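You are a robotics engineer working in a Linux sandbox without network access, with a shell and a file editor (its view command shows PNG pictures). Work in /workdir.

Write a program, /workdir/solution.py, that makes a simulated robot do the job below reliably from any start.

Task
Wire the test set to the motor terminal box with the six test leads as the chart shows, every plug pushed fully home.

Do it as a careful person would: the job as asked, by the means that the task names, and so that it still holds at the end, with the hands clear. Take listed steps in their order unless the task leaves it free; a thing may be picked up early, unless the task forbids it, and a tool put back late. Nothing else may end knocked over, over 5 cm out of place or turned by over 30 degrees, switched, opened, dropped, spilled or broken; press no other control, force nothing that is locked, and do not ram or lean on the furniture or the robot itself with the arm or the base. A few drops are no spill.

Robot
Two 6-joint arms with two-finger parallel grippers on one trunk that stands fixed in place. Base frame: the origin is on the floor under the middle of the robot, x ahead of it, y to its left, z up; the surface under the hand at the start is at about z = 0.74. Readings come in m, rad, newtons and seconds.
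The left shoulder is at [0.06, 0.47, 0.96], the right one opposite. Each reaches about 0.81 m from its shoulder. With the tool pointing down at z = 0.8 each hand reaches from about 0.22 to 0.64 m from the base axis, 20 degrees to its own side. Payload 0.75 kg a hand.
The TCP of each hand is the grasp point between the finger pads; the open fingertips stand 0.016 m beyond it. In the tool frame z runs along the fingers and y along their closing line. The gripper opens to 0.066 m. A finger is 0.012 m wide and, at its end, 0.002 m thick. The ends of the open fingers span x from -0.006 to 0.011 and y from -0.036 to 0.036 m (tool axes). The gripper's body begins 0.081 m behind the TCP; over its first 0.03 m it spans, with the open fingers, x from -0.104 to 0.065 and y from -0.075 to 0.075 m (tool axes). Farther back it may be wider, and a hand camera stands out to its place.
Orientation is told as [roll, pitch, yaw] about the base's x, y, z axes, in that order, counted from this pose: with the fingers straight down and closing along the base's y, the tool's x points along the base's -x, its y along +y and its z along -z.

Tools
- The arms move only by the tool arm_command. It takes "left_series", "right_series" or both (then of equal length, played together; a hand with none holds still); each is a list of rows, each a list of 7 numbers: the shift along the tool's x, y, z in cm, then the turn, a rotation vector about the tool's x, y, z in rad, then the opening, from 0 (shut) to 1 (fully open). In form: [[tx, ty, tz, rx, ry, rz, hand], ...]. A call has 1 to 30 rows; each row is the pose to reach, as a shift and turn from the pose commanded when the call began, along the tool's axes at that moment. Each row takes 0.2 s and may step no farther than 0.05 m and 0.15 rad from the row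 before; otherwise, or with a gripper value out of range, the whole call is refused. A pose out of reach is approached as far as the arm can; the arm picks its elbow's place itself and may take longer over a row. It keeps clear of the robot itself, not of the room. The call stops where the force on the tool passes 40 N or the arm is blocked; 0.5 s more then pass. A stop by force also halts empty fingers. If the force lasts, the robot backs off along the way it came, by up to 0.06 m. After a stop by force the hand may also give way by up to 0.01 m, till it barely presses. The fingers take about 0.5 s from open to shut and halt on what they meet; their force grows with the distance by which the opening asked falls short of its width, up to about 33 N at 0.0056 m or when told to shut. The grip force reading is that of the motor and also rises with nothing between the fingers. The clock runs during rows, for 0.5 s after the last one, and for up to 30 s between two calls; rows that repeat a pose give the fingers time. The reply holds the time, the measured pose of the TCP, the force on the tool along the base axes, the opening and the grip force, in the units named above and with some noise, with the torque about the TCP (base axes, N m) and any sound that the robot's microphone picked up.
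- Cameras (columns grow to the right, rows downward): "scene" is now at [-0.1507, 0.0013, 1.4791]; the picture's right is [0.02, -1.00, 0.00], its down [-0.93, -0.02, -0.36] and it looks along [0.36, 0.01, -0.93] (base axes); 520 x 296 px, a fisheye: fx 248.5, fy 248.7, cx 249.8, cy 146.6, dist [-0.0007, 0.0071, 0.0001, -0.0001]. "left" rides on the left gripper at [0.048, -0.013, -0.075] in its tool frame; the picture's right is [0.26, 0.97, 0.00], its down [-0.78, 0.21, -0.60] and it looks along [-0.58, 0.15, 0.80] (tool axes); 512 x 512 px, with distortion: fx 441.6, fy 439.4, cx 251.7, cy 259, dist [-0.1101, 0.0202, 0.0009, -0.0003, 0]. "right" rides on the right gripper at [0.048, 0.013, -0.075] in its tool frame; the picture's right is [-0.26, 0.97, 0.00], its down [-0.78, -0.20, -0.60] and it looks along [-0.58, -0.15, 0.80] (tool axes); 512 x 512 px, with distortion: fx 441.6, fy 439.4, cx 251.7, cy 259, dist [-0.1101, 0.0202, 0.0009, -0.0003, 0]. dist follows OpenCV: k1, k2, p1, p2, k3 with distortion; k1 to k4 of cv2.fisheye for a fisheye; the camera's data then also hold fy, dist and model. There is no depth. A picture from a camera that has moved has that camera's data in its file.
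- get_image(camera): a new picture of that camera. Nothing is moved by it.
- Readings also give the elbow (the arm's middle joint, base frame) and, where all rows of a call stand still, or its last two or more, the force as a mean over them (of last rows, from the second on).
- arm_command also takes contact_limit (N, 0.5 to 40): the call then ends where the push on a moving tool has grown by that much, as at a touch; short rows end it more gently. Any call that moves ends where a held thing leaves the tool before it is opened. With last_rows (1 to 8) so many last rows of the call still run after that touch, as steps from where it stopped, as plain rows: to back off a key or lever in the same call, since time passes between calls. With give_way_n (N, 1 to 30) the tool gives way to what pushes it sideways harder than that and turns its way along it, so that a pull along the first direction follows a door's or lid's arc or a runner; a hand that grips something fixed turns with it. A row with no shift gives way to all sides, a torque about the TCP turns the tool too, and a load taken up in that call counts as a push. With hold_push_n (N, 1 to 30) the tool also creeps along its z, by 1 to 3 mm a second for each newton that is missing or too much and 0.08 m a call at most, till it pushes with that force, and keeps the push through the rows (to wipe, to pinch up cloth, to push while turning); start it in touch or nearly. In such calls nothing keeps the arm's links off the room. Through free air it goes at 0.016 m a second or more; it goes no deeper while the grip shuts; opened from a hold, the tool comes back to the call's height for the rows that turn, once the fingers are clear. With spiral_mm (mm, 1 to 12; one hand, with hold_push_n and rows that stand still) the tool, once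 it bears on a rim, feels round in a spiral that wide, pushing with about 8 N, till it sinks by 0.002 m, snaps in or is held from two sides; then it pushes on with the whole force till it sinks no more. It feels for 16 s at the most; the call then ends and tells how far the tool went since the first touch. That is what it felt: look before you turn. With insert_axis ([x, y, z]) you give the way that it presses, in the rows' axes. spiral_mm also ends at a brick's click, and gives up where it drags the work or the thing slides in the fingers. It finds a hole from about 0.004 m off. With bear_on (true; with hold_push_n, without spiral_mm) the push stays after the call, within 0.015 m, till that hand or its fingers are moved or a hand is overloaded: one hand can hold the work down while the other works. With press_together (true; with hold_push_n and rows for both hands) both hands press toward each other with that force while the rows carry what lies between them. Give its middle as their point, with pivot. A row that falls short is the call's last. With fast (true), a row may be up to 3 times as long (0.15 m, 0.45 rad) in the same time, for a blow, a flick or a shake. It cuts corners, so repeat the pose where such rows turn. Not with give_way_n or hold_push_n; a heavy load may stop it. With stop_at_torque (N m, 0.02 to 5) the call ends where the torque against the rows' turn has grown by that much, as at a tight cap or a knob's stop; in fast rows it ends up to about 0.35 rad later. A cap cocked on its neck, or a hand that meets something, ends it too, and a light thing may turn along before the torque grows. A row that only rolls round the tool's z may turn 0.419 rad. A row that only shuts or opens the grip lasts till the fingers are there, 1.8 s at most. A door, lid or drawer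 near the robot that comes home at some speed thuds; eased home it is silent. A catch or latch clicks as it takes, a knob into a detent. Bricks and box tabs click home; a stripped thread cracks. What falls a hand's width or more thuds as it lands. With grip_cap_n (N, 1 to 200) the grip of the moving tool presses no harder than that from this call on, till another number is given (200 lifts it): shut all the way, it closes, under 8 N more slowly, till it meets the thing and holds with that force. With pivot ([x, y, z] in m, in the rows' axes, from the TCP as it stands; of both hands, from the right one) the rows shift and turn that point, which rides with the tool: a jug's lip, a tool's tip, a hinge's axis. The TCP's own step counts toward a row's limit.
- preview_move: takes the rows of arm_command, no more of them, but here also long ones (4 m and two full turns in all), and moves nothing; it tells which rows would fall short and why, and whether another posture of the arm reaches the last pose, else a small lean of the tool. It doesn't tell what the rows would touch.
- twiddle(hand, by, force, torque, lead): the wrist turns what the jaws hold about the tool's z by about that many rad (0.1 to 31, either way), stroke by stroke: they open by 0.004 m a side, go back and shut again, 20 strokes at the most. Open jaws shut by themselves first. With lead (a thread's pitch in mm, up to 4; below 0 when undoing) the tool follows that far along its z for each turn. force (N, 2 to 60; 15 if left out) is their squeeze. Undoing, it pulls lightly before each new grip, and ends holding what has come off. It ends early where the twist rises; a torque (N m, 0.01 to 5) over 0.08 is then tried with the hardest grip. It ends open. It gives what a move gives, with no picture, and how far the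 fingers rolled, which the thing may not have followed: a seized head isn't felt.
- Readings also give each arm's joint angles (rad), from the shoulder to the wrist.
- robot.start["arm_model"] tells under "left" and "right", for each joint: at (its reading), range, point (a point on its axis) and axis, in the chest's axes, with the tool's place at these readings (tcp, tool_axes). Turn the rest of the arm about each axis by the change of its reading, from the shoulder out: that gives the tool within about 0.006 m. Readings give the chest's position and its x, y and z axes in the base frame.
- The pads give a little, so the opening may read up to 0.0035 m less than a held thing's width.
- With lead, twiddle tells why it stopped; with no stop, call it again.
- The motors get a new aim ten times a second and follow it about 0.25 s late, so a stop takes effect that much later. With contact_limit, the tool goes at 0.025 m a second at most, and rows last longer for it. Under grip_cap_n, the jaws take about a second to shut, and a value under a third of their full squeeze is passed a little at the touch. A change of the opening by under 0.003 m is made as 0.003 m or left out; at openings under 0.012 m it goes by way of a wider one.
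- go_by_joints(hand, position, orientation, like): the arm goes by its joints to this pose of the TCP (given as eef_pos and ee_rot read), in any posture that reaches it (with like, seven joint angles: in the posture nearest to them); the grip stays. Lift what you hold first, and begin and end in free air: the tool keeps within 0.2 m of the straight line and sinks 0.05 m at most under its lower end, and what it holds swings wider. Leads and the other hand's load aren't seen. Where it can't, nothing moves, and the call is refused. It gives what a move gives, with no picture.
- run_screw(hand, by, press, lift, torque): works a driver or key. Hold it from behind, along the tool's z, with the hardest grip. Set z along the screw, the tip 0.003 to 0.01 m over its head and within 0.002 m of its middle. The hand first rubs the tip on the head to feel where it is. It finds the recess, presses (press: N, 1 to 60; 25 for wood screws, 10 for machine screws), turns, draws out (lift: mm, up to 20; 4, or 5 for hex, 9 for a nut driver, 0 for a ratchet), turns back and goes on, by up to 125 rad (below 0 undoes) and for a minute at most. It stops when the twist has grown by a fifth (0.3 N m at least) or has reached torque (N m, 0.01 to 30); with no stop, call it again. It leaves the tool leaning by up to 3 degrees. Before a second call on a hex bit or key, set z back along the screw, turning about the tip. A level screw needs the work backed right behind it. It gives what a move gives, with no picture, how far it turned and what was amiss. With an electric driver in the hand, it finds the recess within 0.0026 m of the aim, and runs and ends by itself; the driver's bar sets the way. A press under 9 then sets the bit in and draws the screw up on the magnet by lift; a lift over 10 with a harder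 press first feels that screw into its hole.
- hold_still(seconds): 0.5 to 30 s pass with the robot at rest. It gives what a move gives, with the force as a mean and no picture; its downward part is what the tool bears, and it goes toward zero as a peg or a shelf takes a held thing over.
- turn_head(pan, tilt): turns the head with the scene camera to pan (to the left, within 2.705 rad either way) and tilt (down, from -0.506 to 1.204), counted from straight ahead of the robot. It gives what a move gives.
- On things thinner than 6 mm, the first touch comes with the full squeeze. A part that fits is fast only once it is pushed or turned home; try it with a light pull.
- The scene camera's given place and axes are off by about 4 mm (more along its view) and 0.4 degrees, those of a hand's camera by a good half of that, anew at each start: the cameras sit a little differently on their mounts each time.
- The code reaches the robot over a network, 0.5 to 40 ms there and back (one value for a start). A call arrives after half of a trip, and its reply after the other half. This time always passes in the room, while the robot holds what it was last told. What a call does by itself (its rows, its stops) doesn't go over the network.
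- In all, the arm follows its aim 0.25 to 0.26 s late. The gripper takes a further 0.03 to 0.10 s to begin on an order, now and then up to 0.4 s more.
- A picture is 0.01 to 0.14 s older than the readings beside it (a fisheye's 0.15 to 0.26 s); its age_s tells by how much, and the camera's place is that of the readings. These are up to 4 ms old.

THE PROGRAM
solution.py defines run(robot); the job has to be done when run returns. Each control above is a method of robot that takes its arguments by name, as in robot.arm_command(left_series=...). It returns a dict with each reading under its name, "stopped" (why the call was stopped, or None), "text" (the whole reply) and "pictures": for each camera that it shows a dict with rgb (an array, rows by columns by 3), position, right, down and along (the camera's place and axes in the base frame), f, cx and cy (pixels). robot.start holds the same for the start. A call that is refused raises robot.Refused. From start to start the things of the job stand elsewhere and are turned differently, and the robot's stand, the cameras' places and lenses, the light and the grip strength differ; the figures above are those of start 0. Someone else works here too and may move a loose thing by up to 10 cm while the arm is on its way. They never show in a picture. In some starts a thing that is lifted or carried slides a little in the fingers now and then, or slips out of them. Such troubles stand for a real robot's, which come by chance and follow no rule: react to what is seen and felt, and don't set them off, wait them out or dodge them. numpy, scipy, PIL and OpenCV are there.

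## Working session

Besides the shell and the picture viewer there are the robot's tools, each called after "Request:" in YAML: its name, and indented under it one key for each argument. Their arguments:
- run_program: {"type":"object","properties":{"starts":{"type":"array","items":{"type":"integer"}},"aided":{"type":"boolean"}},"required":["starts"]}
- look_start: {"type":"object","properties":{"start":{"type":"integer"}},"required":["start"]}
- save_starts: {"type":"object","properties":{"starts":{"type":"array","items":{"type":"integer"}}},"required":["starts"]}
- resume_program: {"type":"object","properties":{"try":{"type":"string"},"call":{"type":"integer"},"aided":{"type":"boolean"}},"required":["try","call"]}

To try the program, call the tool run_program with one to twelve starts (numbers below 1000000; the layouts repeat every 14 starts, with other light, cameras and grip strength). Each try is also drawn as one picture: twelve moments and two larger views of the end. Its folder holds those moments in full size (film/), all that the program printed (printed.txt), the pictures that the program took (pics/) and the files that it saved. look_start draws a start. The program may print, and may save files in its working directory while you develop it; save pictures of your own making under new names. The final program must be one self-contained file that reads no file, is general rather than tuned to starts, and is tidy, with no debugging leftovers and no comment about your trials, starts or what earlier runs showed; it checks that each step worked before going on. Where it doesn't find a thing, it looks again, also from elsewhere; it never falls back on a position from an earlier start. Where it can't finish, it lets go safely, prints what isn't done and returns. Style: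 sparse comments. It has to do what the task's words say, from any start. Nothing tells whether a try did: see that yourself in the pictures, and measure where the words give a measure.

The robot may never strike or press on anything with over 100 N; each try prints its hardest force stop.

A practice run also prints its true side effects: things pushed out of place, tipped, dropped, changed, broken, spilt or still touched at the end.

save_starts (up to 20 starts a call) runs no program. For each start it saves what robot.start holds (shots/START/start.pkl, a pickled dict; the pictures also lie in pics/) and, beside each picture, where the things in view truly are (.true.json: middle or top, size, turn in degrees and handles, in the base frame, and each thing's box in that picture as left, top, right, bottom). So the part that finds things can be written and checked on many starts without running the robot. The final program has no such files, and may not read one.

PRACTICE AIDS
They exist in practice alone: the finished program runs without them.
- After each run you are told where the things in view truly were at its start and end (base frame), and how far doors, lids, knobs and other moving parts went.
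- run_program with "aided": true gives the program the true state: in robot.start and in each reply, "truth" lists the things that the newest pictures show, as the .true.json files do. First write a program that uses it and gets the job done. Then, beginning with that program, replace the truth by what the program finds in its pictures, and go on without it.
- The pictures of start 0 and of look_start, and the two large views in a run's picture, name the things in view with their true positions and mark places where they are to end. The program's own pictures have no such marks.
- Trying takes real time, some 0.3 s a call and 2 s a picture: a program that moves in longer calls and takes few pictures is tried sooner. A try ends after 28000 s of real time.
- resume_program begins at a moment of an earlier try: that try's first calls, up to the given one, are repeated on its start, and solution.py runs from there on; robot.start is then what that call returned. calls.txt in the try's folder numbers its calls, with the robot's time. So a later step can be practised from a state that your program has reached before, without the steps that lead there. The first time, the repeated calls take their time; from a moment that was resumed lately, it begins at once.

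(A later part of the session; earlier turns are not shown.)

```bash
cd /workdir; cat > dev/mt.py <<'E'
import sys,cv2,numpy as np
# usage: mt.py out cols scale files...
out,cols,sc=sys.argv[1],int(sys.argv[2]),float(sys.argv[3])
ims=[]
for f in sys.argv[4:]:
    im=cv2.imread(f)
    if f.endswith('left.png') or f.endswith('right.png'): im=np.ascontiguousarray(im[::-1,::-1])
    im=cv2.resize(im,None,fx=sc,fy=sc,interpolation=cv2.INTER_CUBIC if sc>1 else cv2.INTER_AREA)
    cv2.putText(im,f.split('/')[-1][:-4],(3,14),0,0.5,(255,0,255),1)
    ims.append(im)
H=max(i.shape[0] for i in ims);W=max(i.shape[1] for i in ims)
ims=[np.pad(i,((0,H-i.shape[0]),(0,W-i.shape[1]),(0,0))) for i in ims]
while len(ims)%cols: ims.append(np.zeros_like(ims[0]))
cv2.imwrite(out,np.vstack([np.hstack(ims[i:i+cols]) for i in range(0,len(ims),cols)]))
E
P=runs/003_start0/pics; python3 dev/mt.py dev/v.png 4 1 $P/00[35689]_*png $P/01*png $P/03*png $P/041*png; grep 'cmd' runs/003_start0/printed.txt | grep left | cut -c1-120 | sed -n 5,22p
```

```text
left cmd [0.46 0.12 0.83] err mm [-5.1 -0.7  1.2] deg [-0.18  0.18 -0.26] F [-1.2, 0.9, 1.7] op 0.0129 0.1
left cmd [0.46  0.121 0.83 ] err mm [-5.  -1.8  1.2] deg [-0.18  0.18 -0.26] F [-1.2, 0.3, 1.5] op 0.0129 0.0
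left cmd [0.46  0.122 0.83 ] err mm [-4.2 -2.1  1. ] deg [-0.22  0.18 -0.18] F [-0.5, 0.9, 2.2] op 0.0129 0.0
left cmd [0.46  0.123 0.83 ] err mm [-4.2 -3.1  1. ] deg [-0.22  0.18 -0.18] F [-0.4, -0.4, 1.3] op 0.0129 0.0
left cmd [0.46  0.124 0.83 ] err mm [-3.2 -3.7  1. ] deg [-0.31  0.12 -0.37] F [0.9, -2.5, 1.5] op 0.0129 0.1
left cmd [0.46  0.126 0.83 ] err mm [-3.2 -4.   0. ] deg [-0.13  0.12 -0.4 ] F [2.4, -4.3, 0.2] op 0.0129 0.1
left cmd [0.46  0.124 0.83 ] err mm [-3.2 -1.9 -0.1] deg [-0.13  0.18 -0.28] F [-3.5, 4.3, 1.0] op 0.0129 0.0
left cmd [0.46  0.122 0.83 ] err mm [-2.5 -0.4  0.8] deg [-0.31  0.18 -0.03] F [-5.2, 5.0, 2.2] op 0.0129 0.1
left cmd [0.46 0.12 0.83] err mm [-2.1  1.2  0.4] deg [-0.31  0.24  0.14] F [-4.5, 6.3, 1.1] op 0.0129 0.1
left cmd [0.46  0.12  0.832] err mm [-1.8  0.7 -1.2] deg [-0.31  0.24  0.14] F [-3.9, 5.1, 1.2] op 0.0129 0.0
left cmd [0.46  0.12  0.834] err mm [-2.2  1.1 -3.5] deg [-0.    0.41  0.06] F [-2.4, 4.1, -0.8] op 0.0129 0.1
left cmd [0.46  0.12  0.836] err mm [-2.1  1.  -5.1] deg [0.09 0.47 0.07] F [-3.1, 3.1, -0.9] op 0.0129 0.0
left cmd [0.46  0.12  0.838] err mm [-2.1  1.1 -7.1] deg [0.22 0.58 0.07] F [-2.3, 2.2, -1.3] op 0.0129 0.2
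left cmd [0.46  0.12  0.836] err mm [-1.8  1.1 -4.8] deg [0.4  0.52 0.04] F [-1.4, 2.0, -0.1] op 0.0129 0.1
left cmd [0.46  0.12  0.834] err mm [-1.7  0.8 -2.2] deg [ 0.22  0.41 -0.1 ] F [-1.9, 2.5, 1.6] op 0.0129 0.1
left cmd [0.46  0.12  0.832] err mm [-1.4  0.3  0.1] deg [ 0.09  0.29 -0.1 ] F [-4.9, 5.8, 1.8] op 0.0129 0.0
left cmd [0.46 0.12 0.83] err mm [-0.7 -0.2  0.9] deg [-0.09  0.18 -0.07] F [-2.9, 3.5, 2.3] op 0.0129 0.0
left cmd [0.4  0.12 0.9 ] err mm [ -4.6   0.5 -13. ] deg [ 0.76  0.92 -0.1 ] F [-0.7, -1.0, -3.5] op 0.0659 0.1
```

View /workdir/dev/v.png

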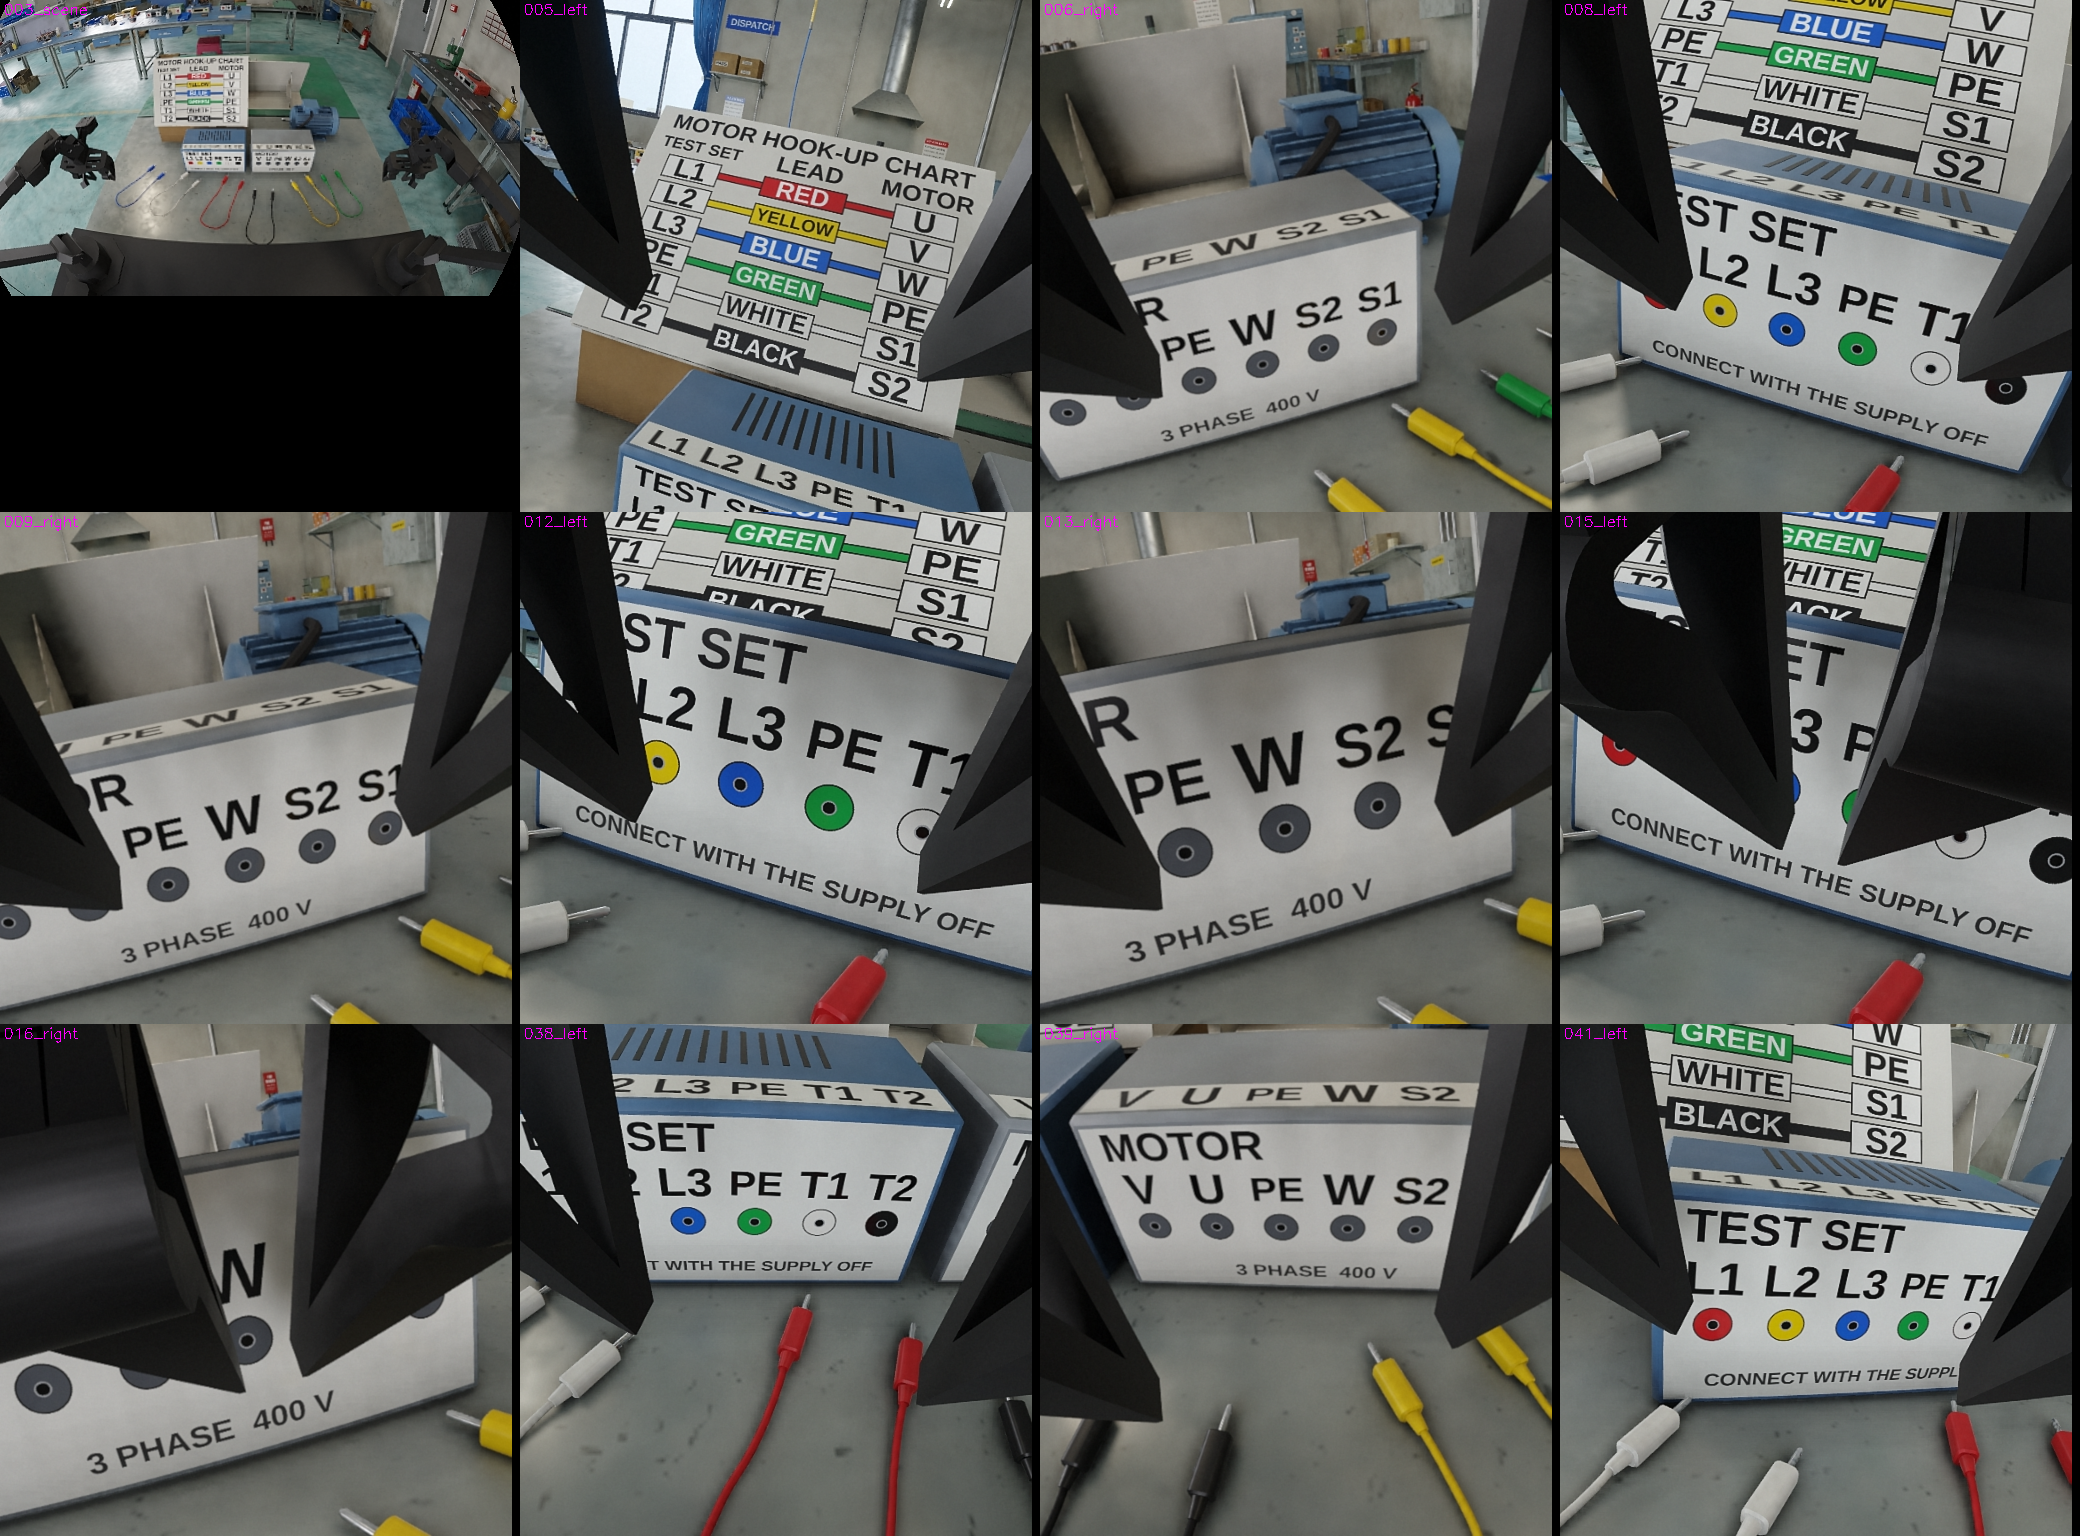

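```bash
cd /workdir; cat > dev/cam.py <<'E'
import numpy as np, cv2, json, pickle
from scipy.spatial.transform import Rotation as Rot
def load(f):
    d=json.load(open(f[:-4]+'.json')); d['rgb']=cv2.imread(f)[...,::-1].copy(); return d
class Cam:
    def __init__(s,d):
        s.d=d; s.rgb=d['rgb']; s.p=np.array(d['position'],float)
        s.R=Rot.from_matrix(np.array([d['right'],d['down'],d['along']],float).T).as_matrix()
        s.K=np.array([[d['f'],0,d['cx']],[0,d['fy'],d['cy']],[0,0,1.]]); s.k=np.array(d['dist'],float); s.fish=d['model']=='fisheye'
    def pc(s,X):
        x,y=X[...,0]/X[...,2],X[...,1]/X[...,2]; r2=x*x+y*y; k=s.k
        if s.fish:
            r=np.sqrt(r2)+1e-12; t=np.arctan(r); g=t*(1+k[0]*t**2+k[1]*t**4+k[2]*t**6+k[3]*t**8)/r; u,v=x*g,y*g
        else:
            g=1+k[0]*r2+k[1]*r2**2+k[4]*r2**3
            u=x*g+2*k[2]*x*y+k[3]*(r2+2*x*x); v=y*g+k[2]*(r2+2*y*y)+2*k[3]*x*y
        return np.stack([u*s.K[0,0]+s.K[0,2],v*s.K[1,1]+s.K[1,2]],-1)
    def proj(s,X): return s.pc((np.asarray(X,float)-s.p)@s.R)
    def rayc(s,uv):
        uv=np.asarray(uv,float).reshape(-1,1,2)
        n=(cv2.fisheye.undistortPoints(uv,s.K,s.k) if s.fish else cv2.undistortPointsIter(uv,s.K,s.k,None,None,(3,30,1e-9))).reshape(-1,2)
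        return np.c_[n,np.ones(len(n))]
    def ray(s,uv): return s.rayc(uv)@s.R.T
    def onz(s,uv,z):
        r=s.ray(uv); return s.p+r*((z-s.p[2])/r[:,2:])
E
python3 - <<'E'
import sys; sys.path.insert(0,'dev')
from cam import *
c=Cam(load('runs/003_start0/pics/003_scene.png'))
# top-down and frontal rectification
xs=np.arange(0.75,0.2,-0.001); ys=np.arange(0.55,-0.55,-0.001)
X,Y=np.meshgrid(xs,ys,indexing='ij'); uv=c.proj(np.stack([X,Y,0*X+0.74],-1)).astype(np.float32)
a=cv2.remap(c.rgb,uv[...,0],uv[...,1],cv2.INTER_CUBIC)
zs=np.arange(0.90,0.72,-0.001)
Z,Y=np.meshgrid(zs,ys,indexing='ij'); uv=c.proj(np.stack([0*Z+0.555,Y,Z],-1)).astype(np.float32)
b=cv2.remap(c.rgb,uv[...,0],uv[...,1],cv2.INTER_CUBIC)
cv2.imwrite('dev/v.png',np.vstack([a,b])[...,::-1])
E
python3 - <<'E'
import cv2,numpy as np
P='runs/003_start0/pics/'
a=cv2.imread(P+'012_left.png')[::-1,::-1][280:512,0:400]; b=cv2.imread(P+'009_right.png')[::-1,::-1][280:512,112:512]
cv2.imwrite('dev/v2.png',cv2.resize(np.hstack([a,b]),None,fx=2.2,fy=2.2,interpolation=cv2.INTER_CUBIC))
E
```

```text
(no output)
```

View /workdir/dev/v.png

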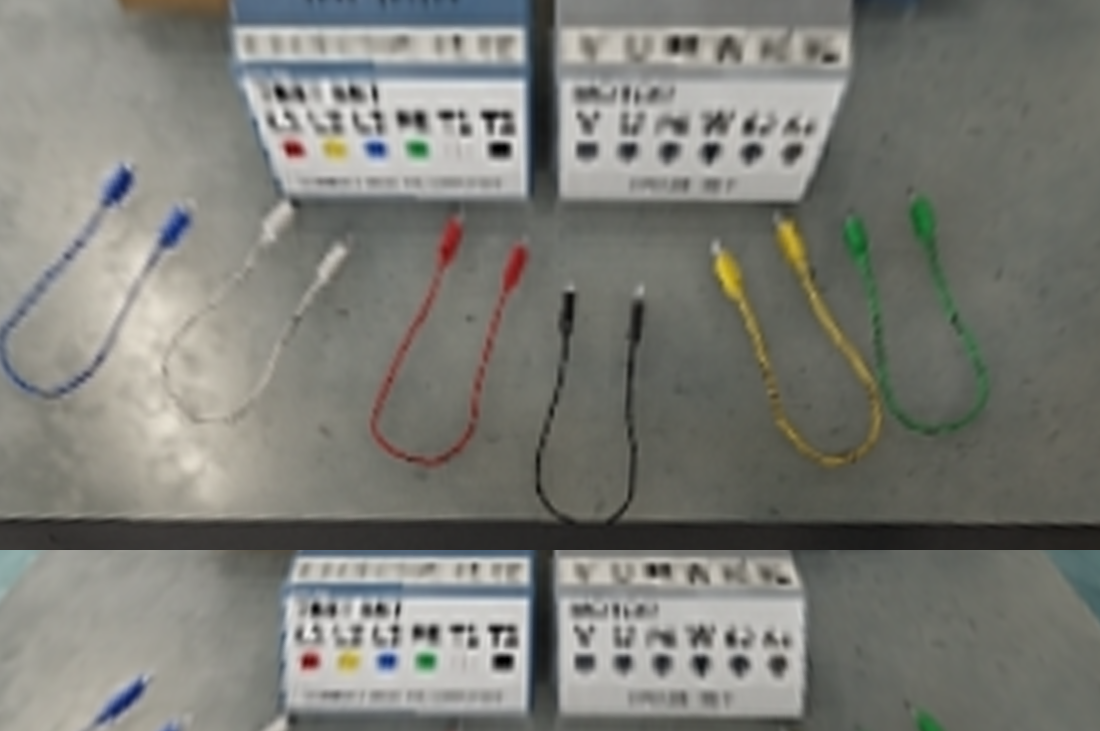

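View /workdir/dev/v2.png

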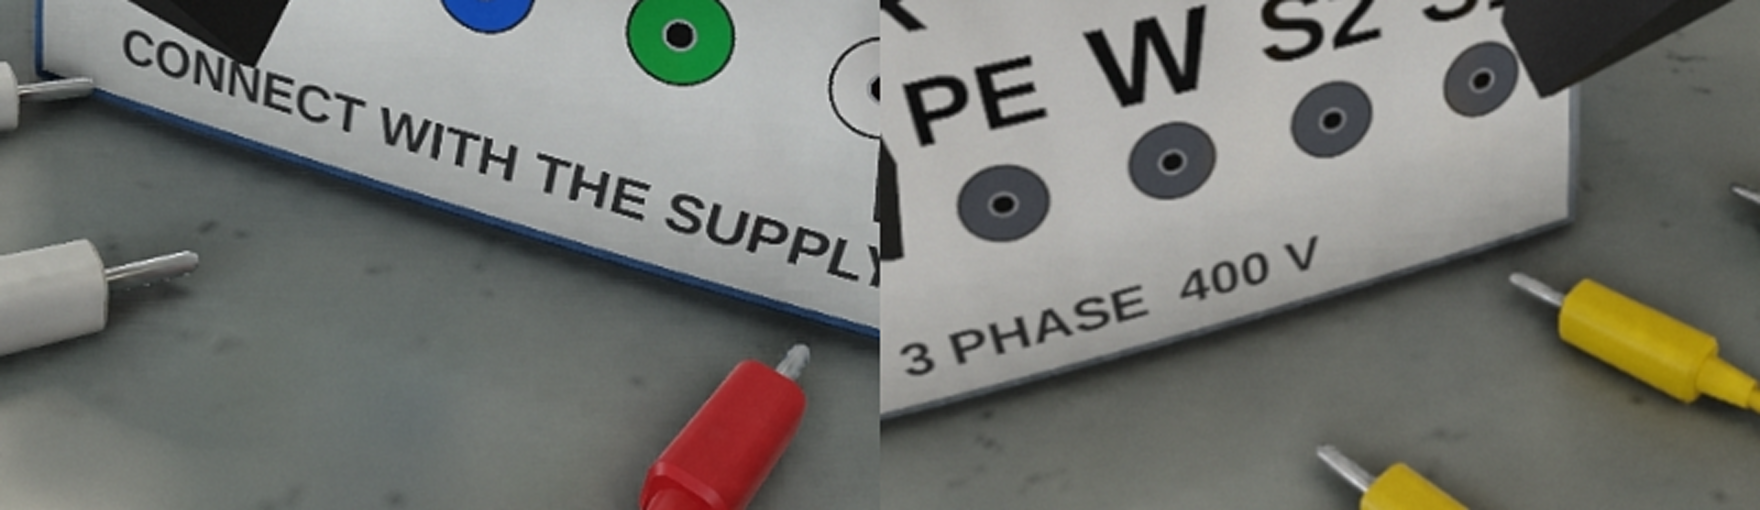

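```bash
cd /workdir; cat > dev/pan0.py <<'E'
import sys; sys.path.insert(0,'dev')
from cam import *
from scipy.optimize import least_squares
from scipy import ndimage as ndi
# panel frame: X into the panel, Y left, Z up; picture coords a=-Y (right), b=-Z (down), in m
def P3(a,b): return np.stack([0*a+0*b,-a+0*b,-b+0*a],-1)
def rect(c,Rp,tp,a0,a1,b0,b1,res,img=None):
    A,B=np.meshgrid(np.arange(a0,a1,res),np.arange(b0,b1,res))
    uv=c.pc(P3(A,B)@Rp.T+tp).astype(np.float32)
    return cv2.remap(c.rgb if img is None else img,uv[...,0],uv[...,1],cv2.INTER_LINEAR)
def findrow(c,Rp,tp):
    res=0.001; a0,b0=-0.30,-0.14
    im=rect(c,Rp,tp,a0,0.30,b0,0.14,res).astype(np.float32)
    g=im.min(2); n=31; y,x=np.mgrid[-15:16,-15:16]; r=np.hypot(x,y)
    t1=np.where(r<2.5,0,np.where(r<9.5,0.35,1)).astype(np.float32); t2=np.where(r<2.5,0,np.where(abs(r-9.5)<.6,0.4,1)).astype(np.float32)
    m=(r<13).astype(np.float32)
    sc=np.maximum(*[np.nan_to_num(cv2.matchTemplate(g,cv2.GaussianBlur(t,(0,0),1),cv2.TM_CCOEFF_NORMED,mask=m),posinf=0,neginf=0) for t in(t1,t2)]).clip(0,1)
    sc=np.pad(sc,15)**3; scd=cv2.dilate(sc,np.ones((5,5)))
    best=(0,)
    for s in np.arange(32,45,0.7):
        for an in np.radians(np.arange(-14,14.1,1)):
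            tot=0
            for i in range(6):
                d=(i-2.5)*s*np.array([np.cos(an),np.sin(an)]); tot=tot+np.roll(scd,(-int(round(d[1])),-int(round(d[0]))),(0,1))
            k=np.unravel_index(tot.argmax(),tot.shape)
            if tot[k]>best[0]: best=(tot[k],s,an,k)
    _,s,an,k=best; pts=[]
    for i in range(6):
        d=(i-2.5)*s*np.array([np.cos(an),np.sin(an)]); x,y=int(round(k[1]+d[0])),int(round(k[0]+d[1]))
        w=sc[y-4:y+5,x-4:x+5]; j=np.unravel_index(w.argmax(),w.shape); pts.append((a0+(x-4+j[1])*res,b0+(y-4+j[0])*res,w.max()))
    pts=np.array(pts)
    return c.pc(P3(pts[:,0],pts[:,1])@Rp.T+tp),pts[:,2]
if __name__=='__main__':
    out=[]
    for i,h in [(0,'left'),(0,'right'),(4,'right'),(10,'left'),(11,'left'),(8,'right')]:
        c=Cam(load(f'shots/{i}/pics/000_{h}.png'))
        o=np.array([0.55,(0.145 if h=='left' else -0.135)+(0.15 if i==4 else 0),0.79])
        Rp=c.R.T; tp=c.R.T@(o-c.p)
        uv,q=findrow(c,Rp,tp); print(i,h,q.round(2))
        S=P3((np.arange(6)-2.5)*0.038,np.zeros(6))
        def f(x):
            R=Rot.from_rotvec(x[:3]).as_matrix()@Rp
            return np.r_[((c.pc(S@R.T+tp+x[3:])-uv)*(q[:,None]>0.3)).ravel(),x[:3]*10]
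        x=least_squares(f,np.zeros(6)).x; print(np.degrees(x[:3]).round(1),x[3:].round(3),f(x).round(1))
        out.append(rect(c,Rot.from_rotvec(x[:3]).as_matrix()@Rp,tp+x[3:],-0.14,0.14,-0.09,0.06,0.0005))
    cv2.imwrite('dev/v.png',np.vstack([np.hstack(out[:3]),np.hstack(out[3:])])[...,::-1])
E
python3 dev/pan0.py
```

```text
0 left [0.88 0.86 0.86 0.85 0.68 0.83]
[-0.5  1.3  1.5] [ 0.006  0.01  -0.008] [-0.2  0.1  0.1 -0.2  0.4  0.1 -0.3  0.2 -0.  -0.2  0.   0.1 -0.1  0.2
  0.3]
0 right [0.88 0.86 0.85 0.88 0.89 0.87]
[-0.2 -1.1  0.4] [-0.004  0.001 -0.018] [ 0.1 -0.1 -0.  -0.2 -0.2  0.3  0.3  0.1 -0.2  0.   0.1 -0.2 -0.  -0.2
  0.1]
4 right [0.53 0.55 0.6  0.66 0.72 0.74]
[-0.2  2.3 -3.5] [-0.037 -0.006 -0.009] [-0.2  0.   0.2  0.2  0.2 -0.3  0.1 -0.1 -0.3  0.1  0.1  0.1 -0.   0.4
 -0.6]
10 left [0.72 0.79 0.68 0.71 0.35 0.64]
[ 0.5 -0.9 -1.6] [ 0.032 -0.016 -0.009] [ 0.   0.1 -0.1  0.1  0.  -0.3  0.2 -0.2 -0.4  0.3  0.2 -0.1  0.1 -0.2
 -0.3]
11 left [0.87 0.86 0.84 0.86 0.7  0.82]
[-0.  -0.9  1.3] [-0.068 -0.001 -0.029] [-0.  -0.3  0.4  0.3 -0.3  0.1 -0.3  0.   0.4  0.  -0.1 -0.1 -0.  -0.2
  0.2]
8 right [0.84 0.85 0.82 0.84 0.81 0.82]
[-0.2 -1.4  0.6] [-0.056  0.015 -0.01 ] [-0.1 -0.1  0.2  0.2  0.  -0.2 -0.3  0.2  0.1 -0.2  0.1  0.1 -0.  -0.3
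  0.1]
```

View /workdir/dev/v.png

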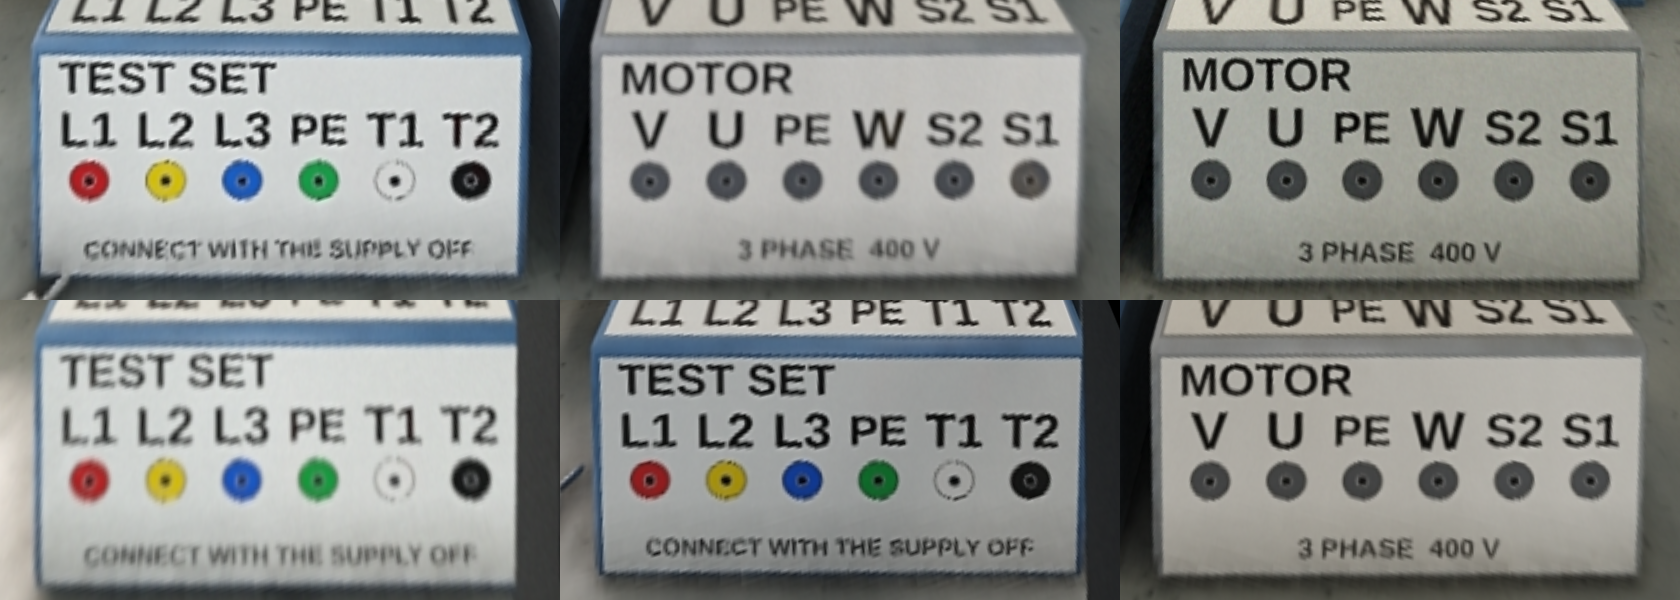

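```bash
cd /workdir; cat > dev/pan1.py <<'E'
from pan0 import *
def edges(dim):
    hw,top,bot,r=dim; P=[];N=[];G=[]
    for i in range(6):
        t=np.linspace(0,2*np.pi,24,endpoint=False); n=np.c_[np.cos(t),np.sin(t)]
        P.append(n*r+[(i-2.5)*0.038,0]); N.append(-n); G+=[0]*24
    a=np.linspace(-0.11,0.11,40); b=np.linspace(-0.055,0.04,18)
    P+=[np.c_[a,0*a-top],np.c_[a,0*a+bot],np.c_[0*b-hw,b],np.c_[0*b+hw,b]]
    N+=[np.tile([0,-1],(40,1)),np.tile([0,1],(40,1)),np.tile([-1,0],(18,1)),np.tile([1,0],(18,1))]
    G+=[1]*40+[2]*40+[3]*36
    return np.vstack(P),np.vstack(N).astype(float),np.array(G)
def refine(c,Rp,tp,dim,free=False,reach=(0.005,0.0025,0.0015,0.001)):
    g=c.rgb.astype(np.float32).min(2); dim=np.array(dim)
    for w in reach:
        P,N,G=edges(dim); s=np.linspace(-w-0.001,w+0.001,41)
        Q=P[:,None]+N[:,None]*s[None,:,None]
        uv=c.pc(P3(Q[...,0],Q[...,1])@Rp.T+tp).astype(np.float32)
        pr=cv2.remap(g,uv[...,0],uv[...,1],cv2.INTER_CUBIC)
        d=-ndi.gaussian_filter1d(pr,0.0004/(s[1]-s[0]),axis=1,order=1)/(s[1]-s[0])*0.001
        d=d*np.exp(-0.5*(s/w/1.2)**2) if w>0.002 else d
        k=d[:,1:-1].argmax(1)+1; i=np.arange(len(k))
        off=0.5*(d[i,k-1]-d[i,k+1])/(d[i,k-1]-2*d[i,k]+d[i,k+1]-1e-9); so=s[k]+off.clip(-1,1)*(s[1]-s[0])
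        ok=(d[i,k]>6)&(uv.min((1,2))>1)&(uv.max((1,2))<510)&(pr[:,:8].mean(1)>80)
        ok[96:120]&=c.rgb[tuple(uv[96:120,30].round().clip(0,511).astype(int).T[::-1])].min(1).mean()<110
        q=P+N*so[:,None]; X=P3(q[:,0],q[:,1])@Rp.T+tp
        def f(x):
            R=Rot.from_rotvec(x[:3]).as_matrix()@Rp; t=tp+x[3:6]
            o=-R.T@t; r=X@R; Y=o+r*(-o[0]/r[:,:1]); ab=-Y[:,1:]
            P2,_,_=edges(dim+np.r_[x[6:9]*free,x[9]])
            return np.r_[((ab-P2)*N).sum(1)[ok]*1e3,x[6:9]*10]
        r=least_squares(f,np.zeros(10),loss='cauchy',f_scale=0.25,x_scale=1e-3); x=r.x
        Rp=Rot.from_rotvec(x[:3]).as_matrix()@Rp; tp=tp+x[3:6]; dim=dim+np.r_[x[6:9]*free,x[9]]
    return Rp,tp,dim,np.median(abs(r.fun)),[int(ok[G==j].sum()) for j in range(4)]
def locate(c,o,free=False,dim=(0.119,0.063,0.047,0.01)):
    Rp=c.R.T; tp=c.R.T@(np.array(o)-c.p)
    uv,q=findrow(c,Rp,tp)
    S=P3((np.arange(6)-2.5)*0.038,np.zeros(6))
    def f(x):
        R=Rot.from_rotvec(x[:3]).as_matrix()@Rp
        return np.r_[((c.pc(S@R.T+tp+x[3:])-uv)*(q[:,None]>0.3)).ravel(),x[:3]*10]
    x=least_squares(f,np.zeros(6)).x
    return refine(c,Rot.from_rotvec(x[:3]).as_matrix()@Rp,tp+x[3:],dim,free)
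if __name__=='__main__':
    res={}
    for i,h in [(i,'right') for i in(0,1,2,3,4,5,6,7,8,9,11,12)]+[(0,'left'),(10,'left'),(11,'left')]:
        c=Cam(load(f'shots/{i}/pics/000_{h}.png'))
        Rp,tp,dim,m,n=locate(c,[0.55,(0.145 if h=='left' else -0.135)+(0.15 if i==4 else 0),0.79],True)
        Rw=c.R@Rp
        print(i,h,(dim*1e3).round(2),round(m,3),n,'rpy',Rot.from_matrix(Rw).as_euler('xyz',True).round(1),'pos',(c.p+c.R@tp).round(4))
        res[i,h]=(Rp,tp)
    pickle.dump(res,open('dev/pp.pkl','wb'))
E
python3 dev/pan1.py
```

```text
0 right [119.29  63.96  49.51   9.86] 0.102 [144, 40, 40, 36] rpy [-0.3 -1.5 -0.4] pos [ 0.5391 -0.1359  0.8051]
1 right [119.25  63.7   49.23   9.71] 0.142 [144, 40, 40, 36] rpy [2.  3.4 0.1] pos [ 0.5159 -0.1262  0.7799]
2 right [119.17  63.88  49.11   9.89] 0.114 [144, 40, 40, 36] rpy [ 0.4  1.8 -0. ] pos [ 0.5284 -0.1356  0.7917]
3 right [119.19  63.69  49.     9.96] 0.095 [144, 40, 40, 28] rpy [-2.6 -2.7  0.5] pos [ 0.5528 -0.1897  0.8077]
4 right [119.11  63.93  48.87  10.07] 0.07 [144, 40, 40, 36] rpy [-0.3  0.8  4. ] pos [ 0.5319 -0.0181  0.7938]
5 right [119.13  64.06  49.32  10.01] 0.082 [144, 40, 40, 36] rpy [ 1.8  2.7 -2.8] pos [ 0.5181 -0.1869  0.7883]
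6 right [119.12  64.16  49.28   9.99] 0.101 [144, 40, 40, 36] rpy [3.1 3.4 0.1] pos [ 0.5118 -0.1216  0.7805]
7 right [119.11  64.13  49.66   9.99] 0.102 [144, 40, 40, 36] rpy [-1.1 -0.3 -0.2] pos [ 0.5342 -0.1908  0.8014]
8 right [119.12  63.94  49.36  10.  ] 0.102 [144, 40, 40, 36] rpy [-0.7 -2.2 -1.2] pos [ 0.542  -0.1905  0.8078]
9 right [119.13  64.1   49.35  10.06] 0.129 [144, 40, 40, 36] rpy [2.6 0.4 0.3] pos [ 0.5335 -0.2163  0.7873]
11 right [119.14  64.08  49.04   9.9 ] 0.087 [144, 40, 40, 36] rpy [-2.2 -1.6 -1.3] pos [ 0.5409 -0.1986  0.8061]
12 right [119.08  63.76  48.96  10.03] 0.09 [144, 40, 40, 36] rpy [-1.  -2.6  5.8] pos [ 0.5472 -0.1107  0.8036]
0 left [119.15  63.92  48.91   9.99] 0.143 [120, 40, 40, 36] rpy [ 2.6 -1.7  0.1] pos [0.5506 0.1516 0.8035]
10 left [119.05  64.48  50.01   9.77] 0.236 [120, 40, 40, 36] rpy [-2.2  1.4  0.6] pos [0.5233 0.1721 0.7901]
11 left [119.09  63.96  48.53  10.07] 0.126 [120, 40, 40, 36] rpy [ 0.4 -2.8 -1.3] pos [0.5496 0.0748 0.8112]
```

```bash
cd /workdir; cat > dev/t1.py <<'E'
from pan1 import *
import glob
DIM=(0.1191,0.064,0.049,0.010); out=[]
for f in sorted(glob.glob('runs/003_start0/pics/*t.png')):
    if f.split('/')[-1][:3] in('005','015','016','012','013'): continue
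    c=Cam(load(f)); h='left' if 'left' in f else 'right'
    Rp,tp,dim,m,n=locate(c,[0.54,(0.145 if h=='left' else -0.135),0.80],False,DIM)
    Rw=c.R@Rp; 
    print(f[-14:],round(m,3),n,'rpy',Rot.from_matrix(Rw).as_euler('xyz',True).round(1),'pos',(c.p+c.R@tp).round(4),'cam z true-read',round((-Rp.T@tp)[2]+0.795-c.p[2],4))
    if f[-14:] in('/038_left.png','039_right.png','s/038_left.png'):
        X,Y=np.meshgrid(np.arange(0.0,-0.16,-0.0002),np.arange(0.08,-0.12,-0.0002)+(0.03 if h=='right' else -0.03),indexing='ij')
        uv=c.pc(np.stack([X,Y,0*X-0.0485],-1)@Rp.T+tp).astype(np.float32)
        im=cv2.remap(c.rgb,uv[...,0],uv[...,1],cv2.INTER_CUBIC); im[::50,::5]=0; im[::5,::50]=0; out.append(im)
cv2.imwrite('dev/v.png',np.hstack(out)[...,::-1])
E
python3 dev/t1.py
```

```text
s/000_left.png 0.144 [120, 40, 40, 36] rpy [ 2.6 -1.8  0.1] pos [0.5505 0.1516 0.8036] cam z true-read 0.0029
/000_right.png 0.129 [144, 40, 40, 36] rpy [-0.3 -1.5 -0.4] pos [ 0.5388 -0.1358  0.8053] cam z true-read -0.0021
/006_right.png 0.048 [132, 27, 40, 21] rpy [-0.1 -1.2  1.2] pos [ 0.5328 -0.1259  0.8007] cam z true-read -0.0011
s/008_left.png 0.06 [96, 28, 40, 19] rpy [ 2.2 -1.7 -1.3] pos [0.5422 0.1334 0.8008] cam z true-read 0.0009
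/009_right.png 0.048 [107, 28, 34, 1] rpy [ 0.  -1.1  1.5] pos [ 0.5312 -0.1625  0.7991] cam z true-read -0.0005
s/038_left.png 0.065 [99, 30, 31, 6] rpy [ 2.6 -1.1 -1.4] pos [0.5386 0.0616 0.7942] cam z true-read 0.0018
/039_right.png 0.054 [123, 35, 35, 0] rpy [-0.7 -1.2  0.8] pos [ 0.5319 -0.094   0.7993] cam z true-read -0.0009
s/041_left.png 0.053 [96, 33, 32, 7] rpy [ 2.2 -0.6 -2. ] pos [0.5332 0.1322 0.7912] cam z true-read 0.0017
/042_right.png 0.056 [106, 31, 28, 0] rpy [-0.7 -1.   1.3] pos [ 0.5293 -0.1673  0.7974] cam z true-read -0.0003
```

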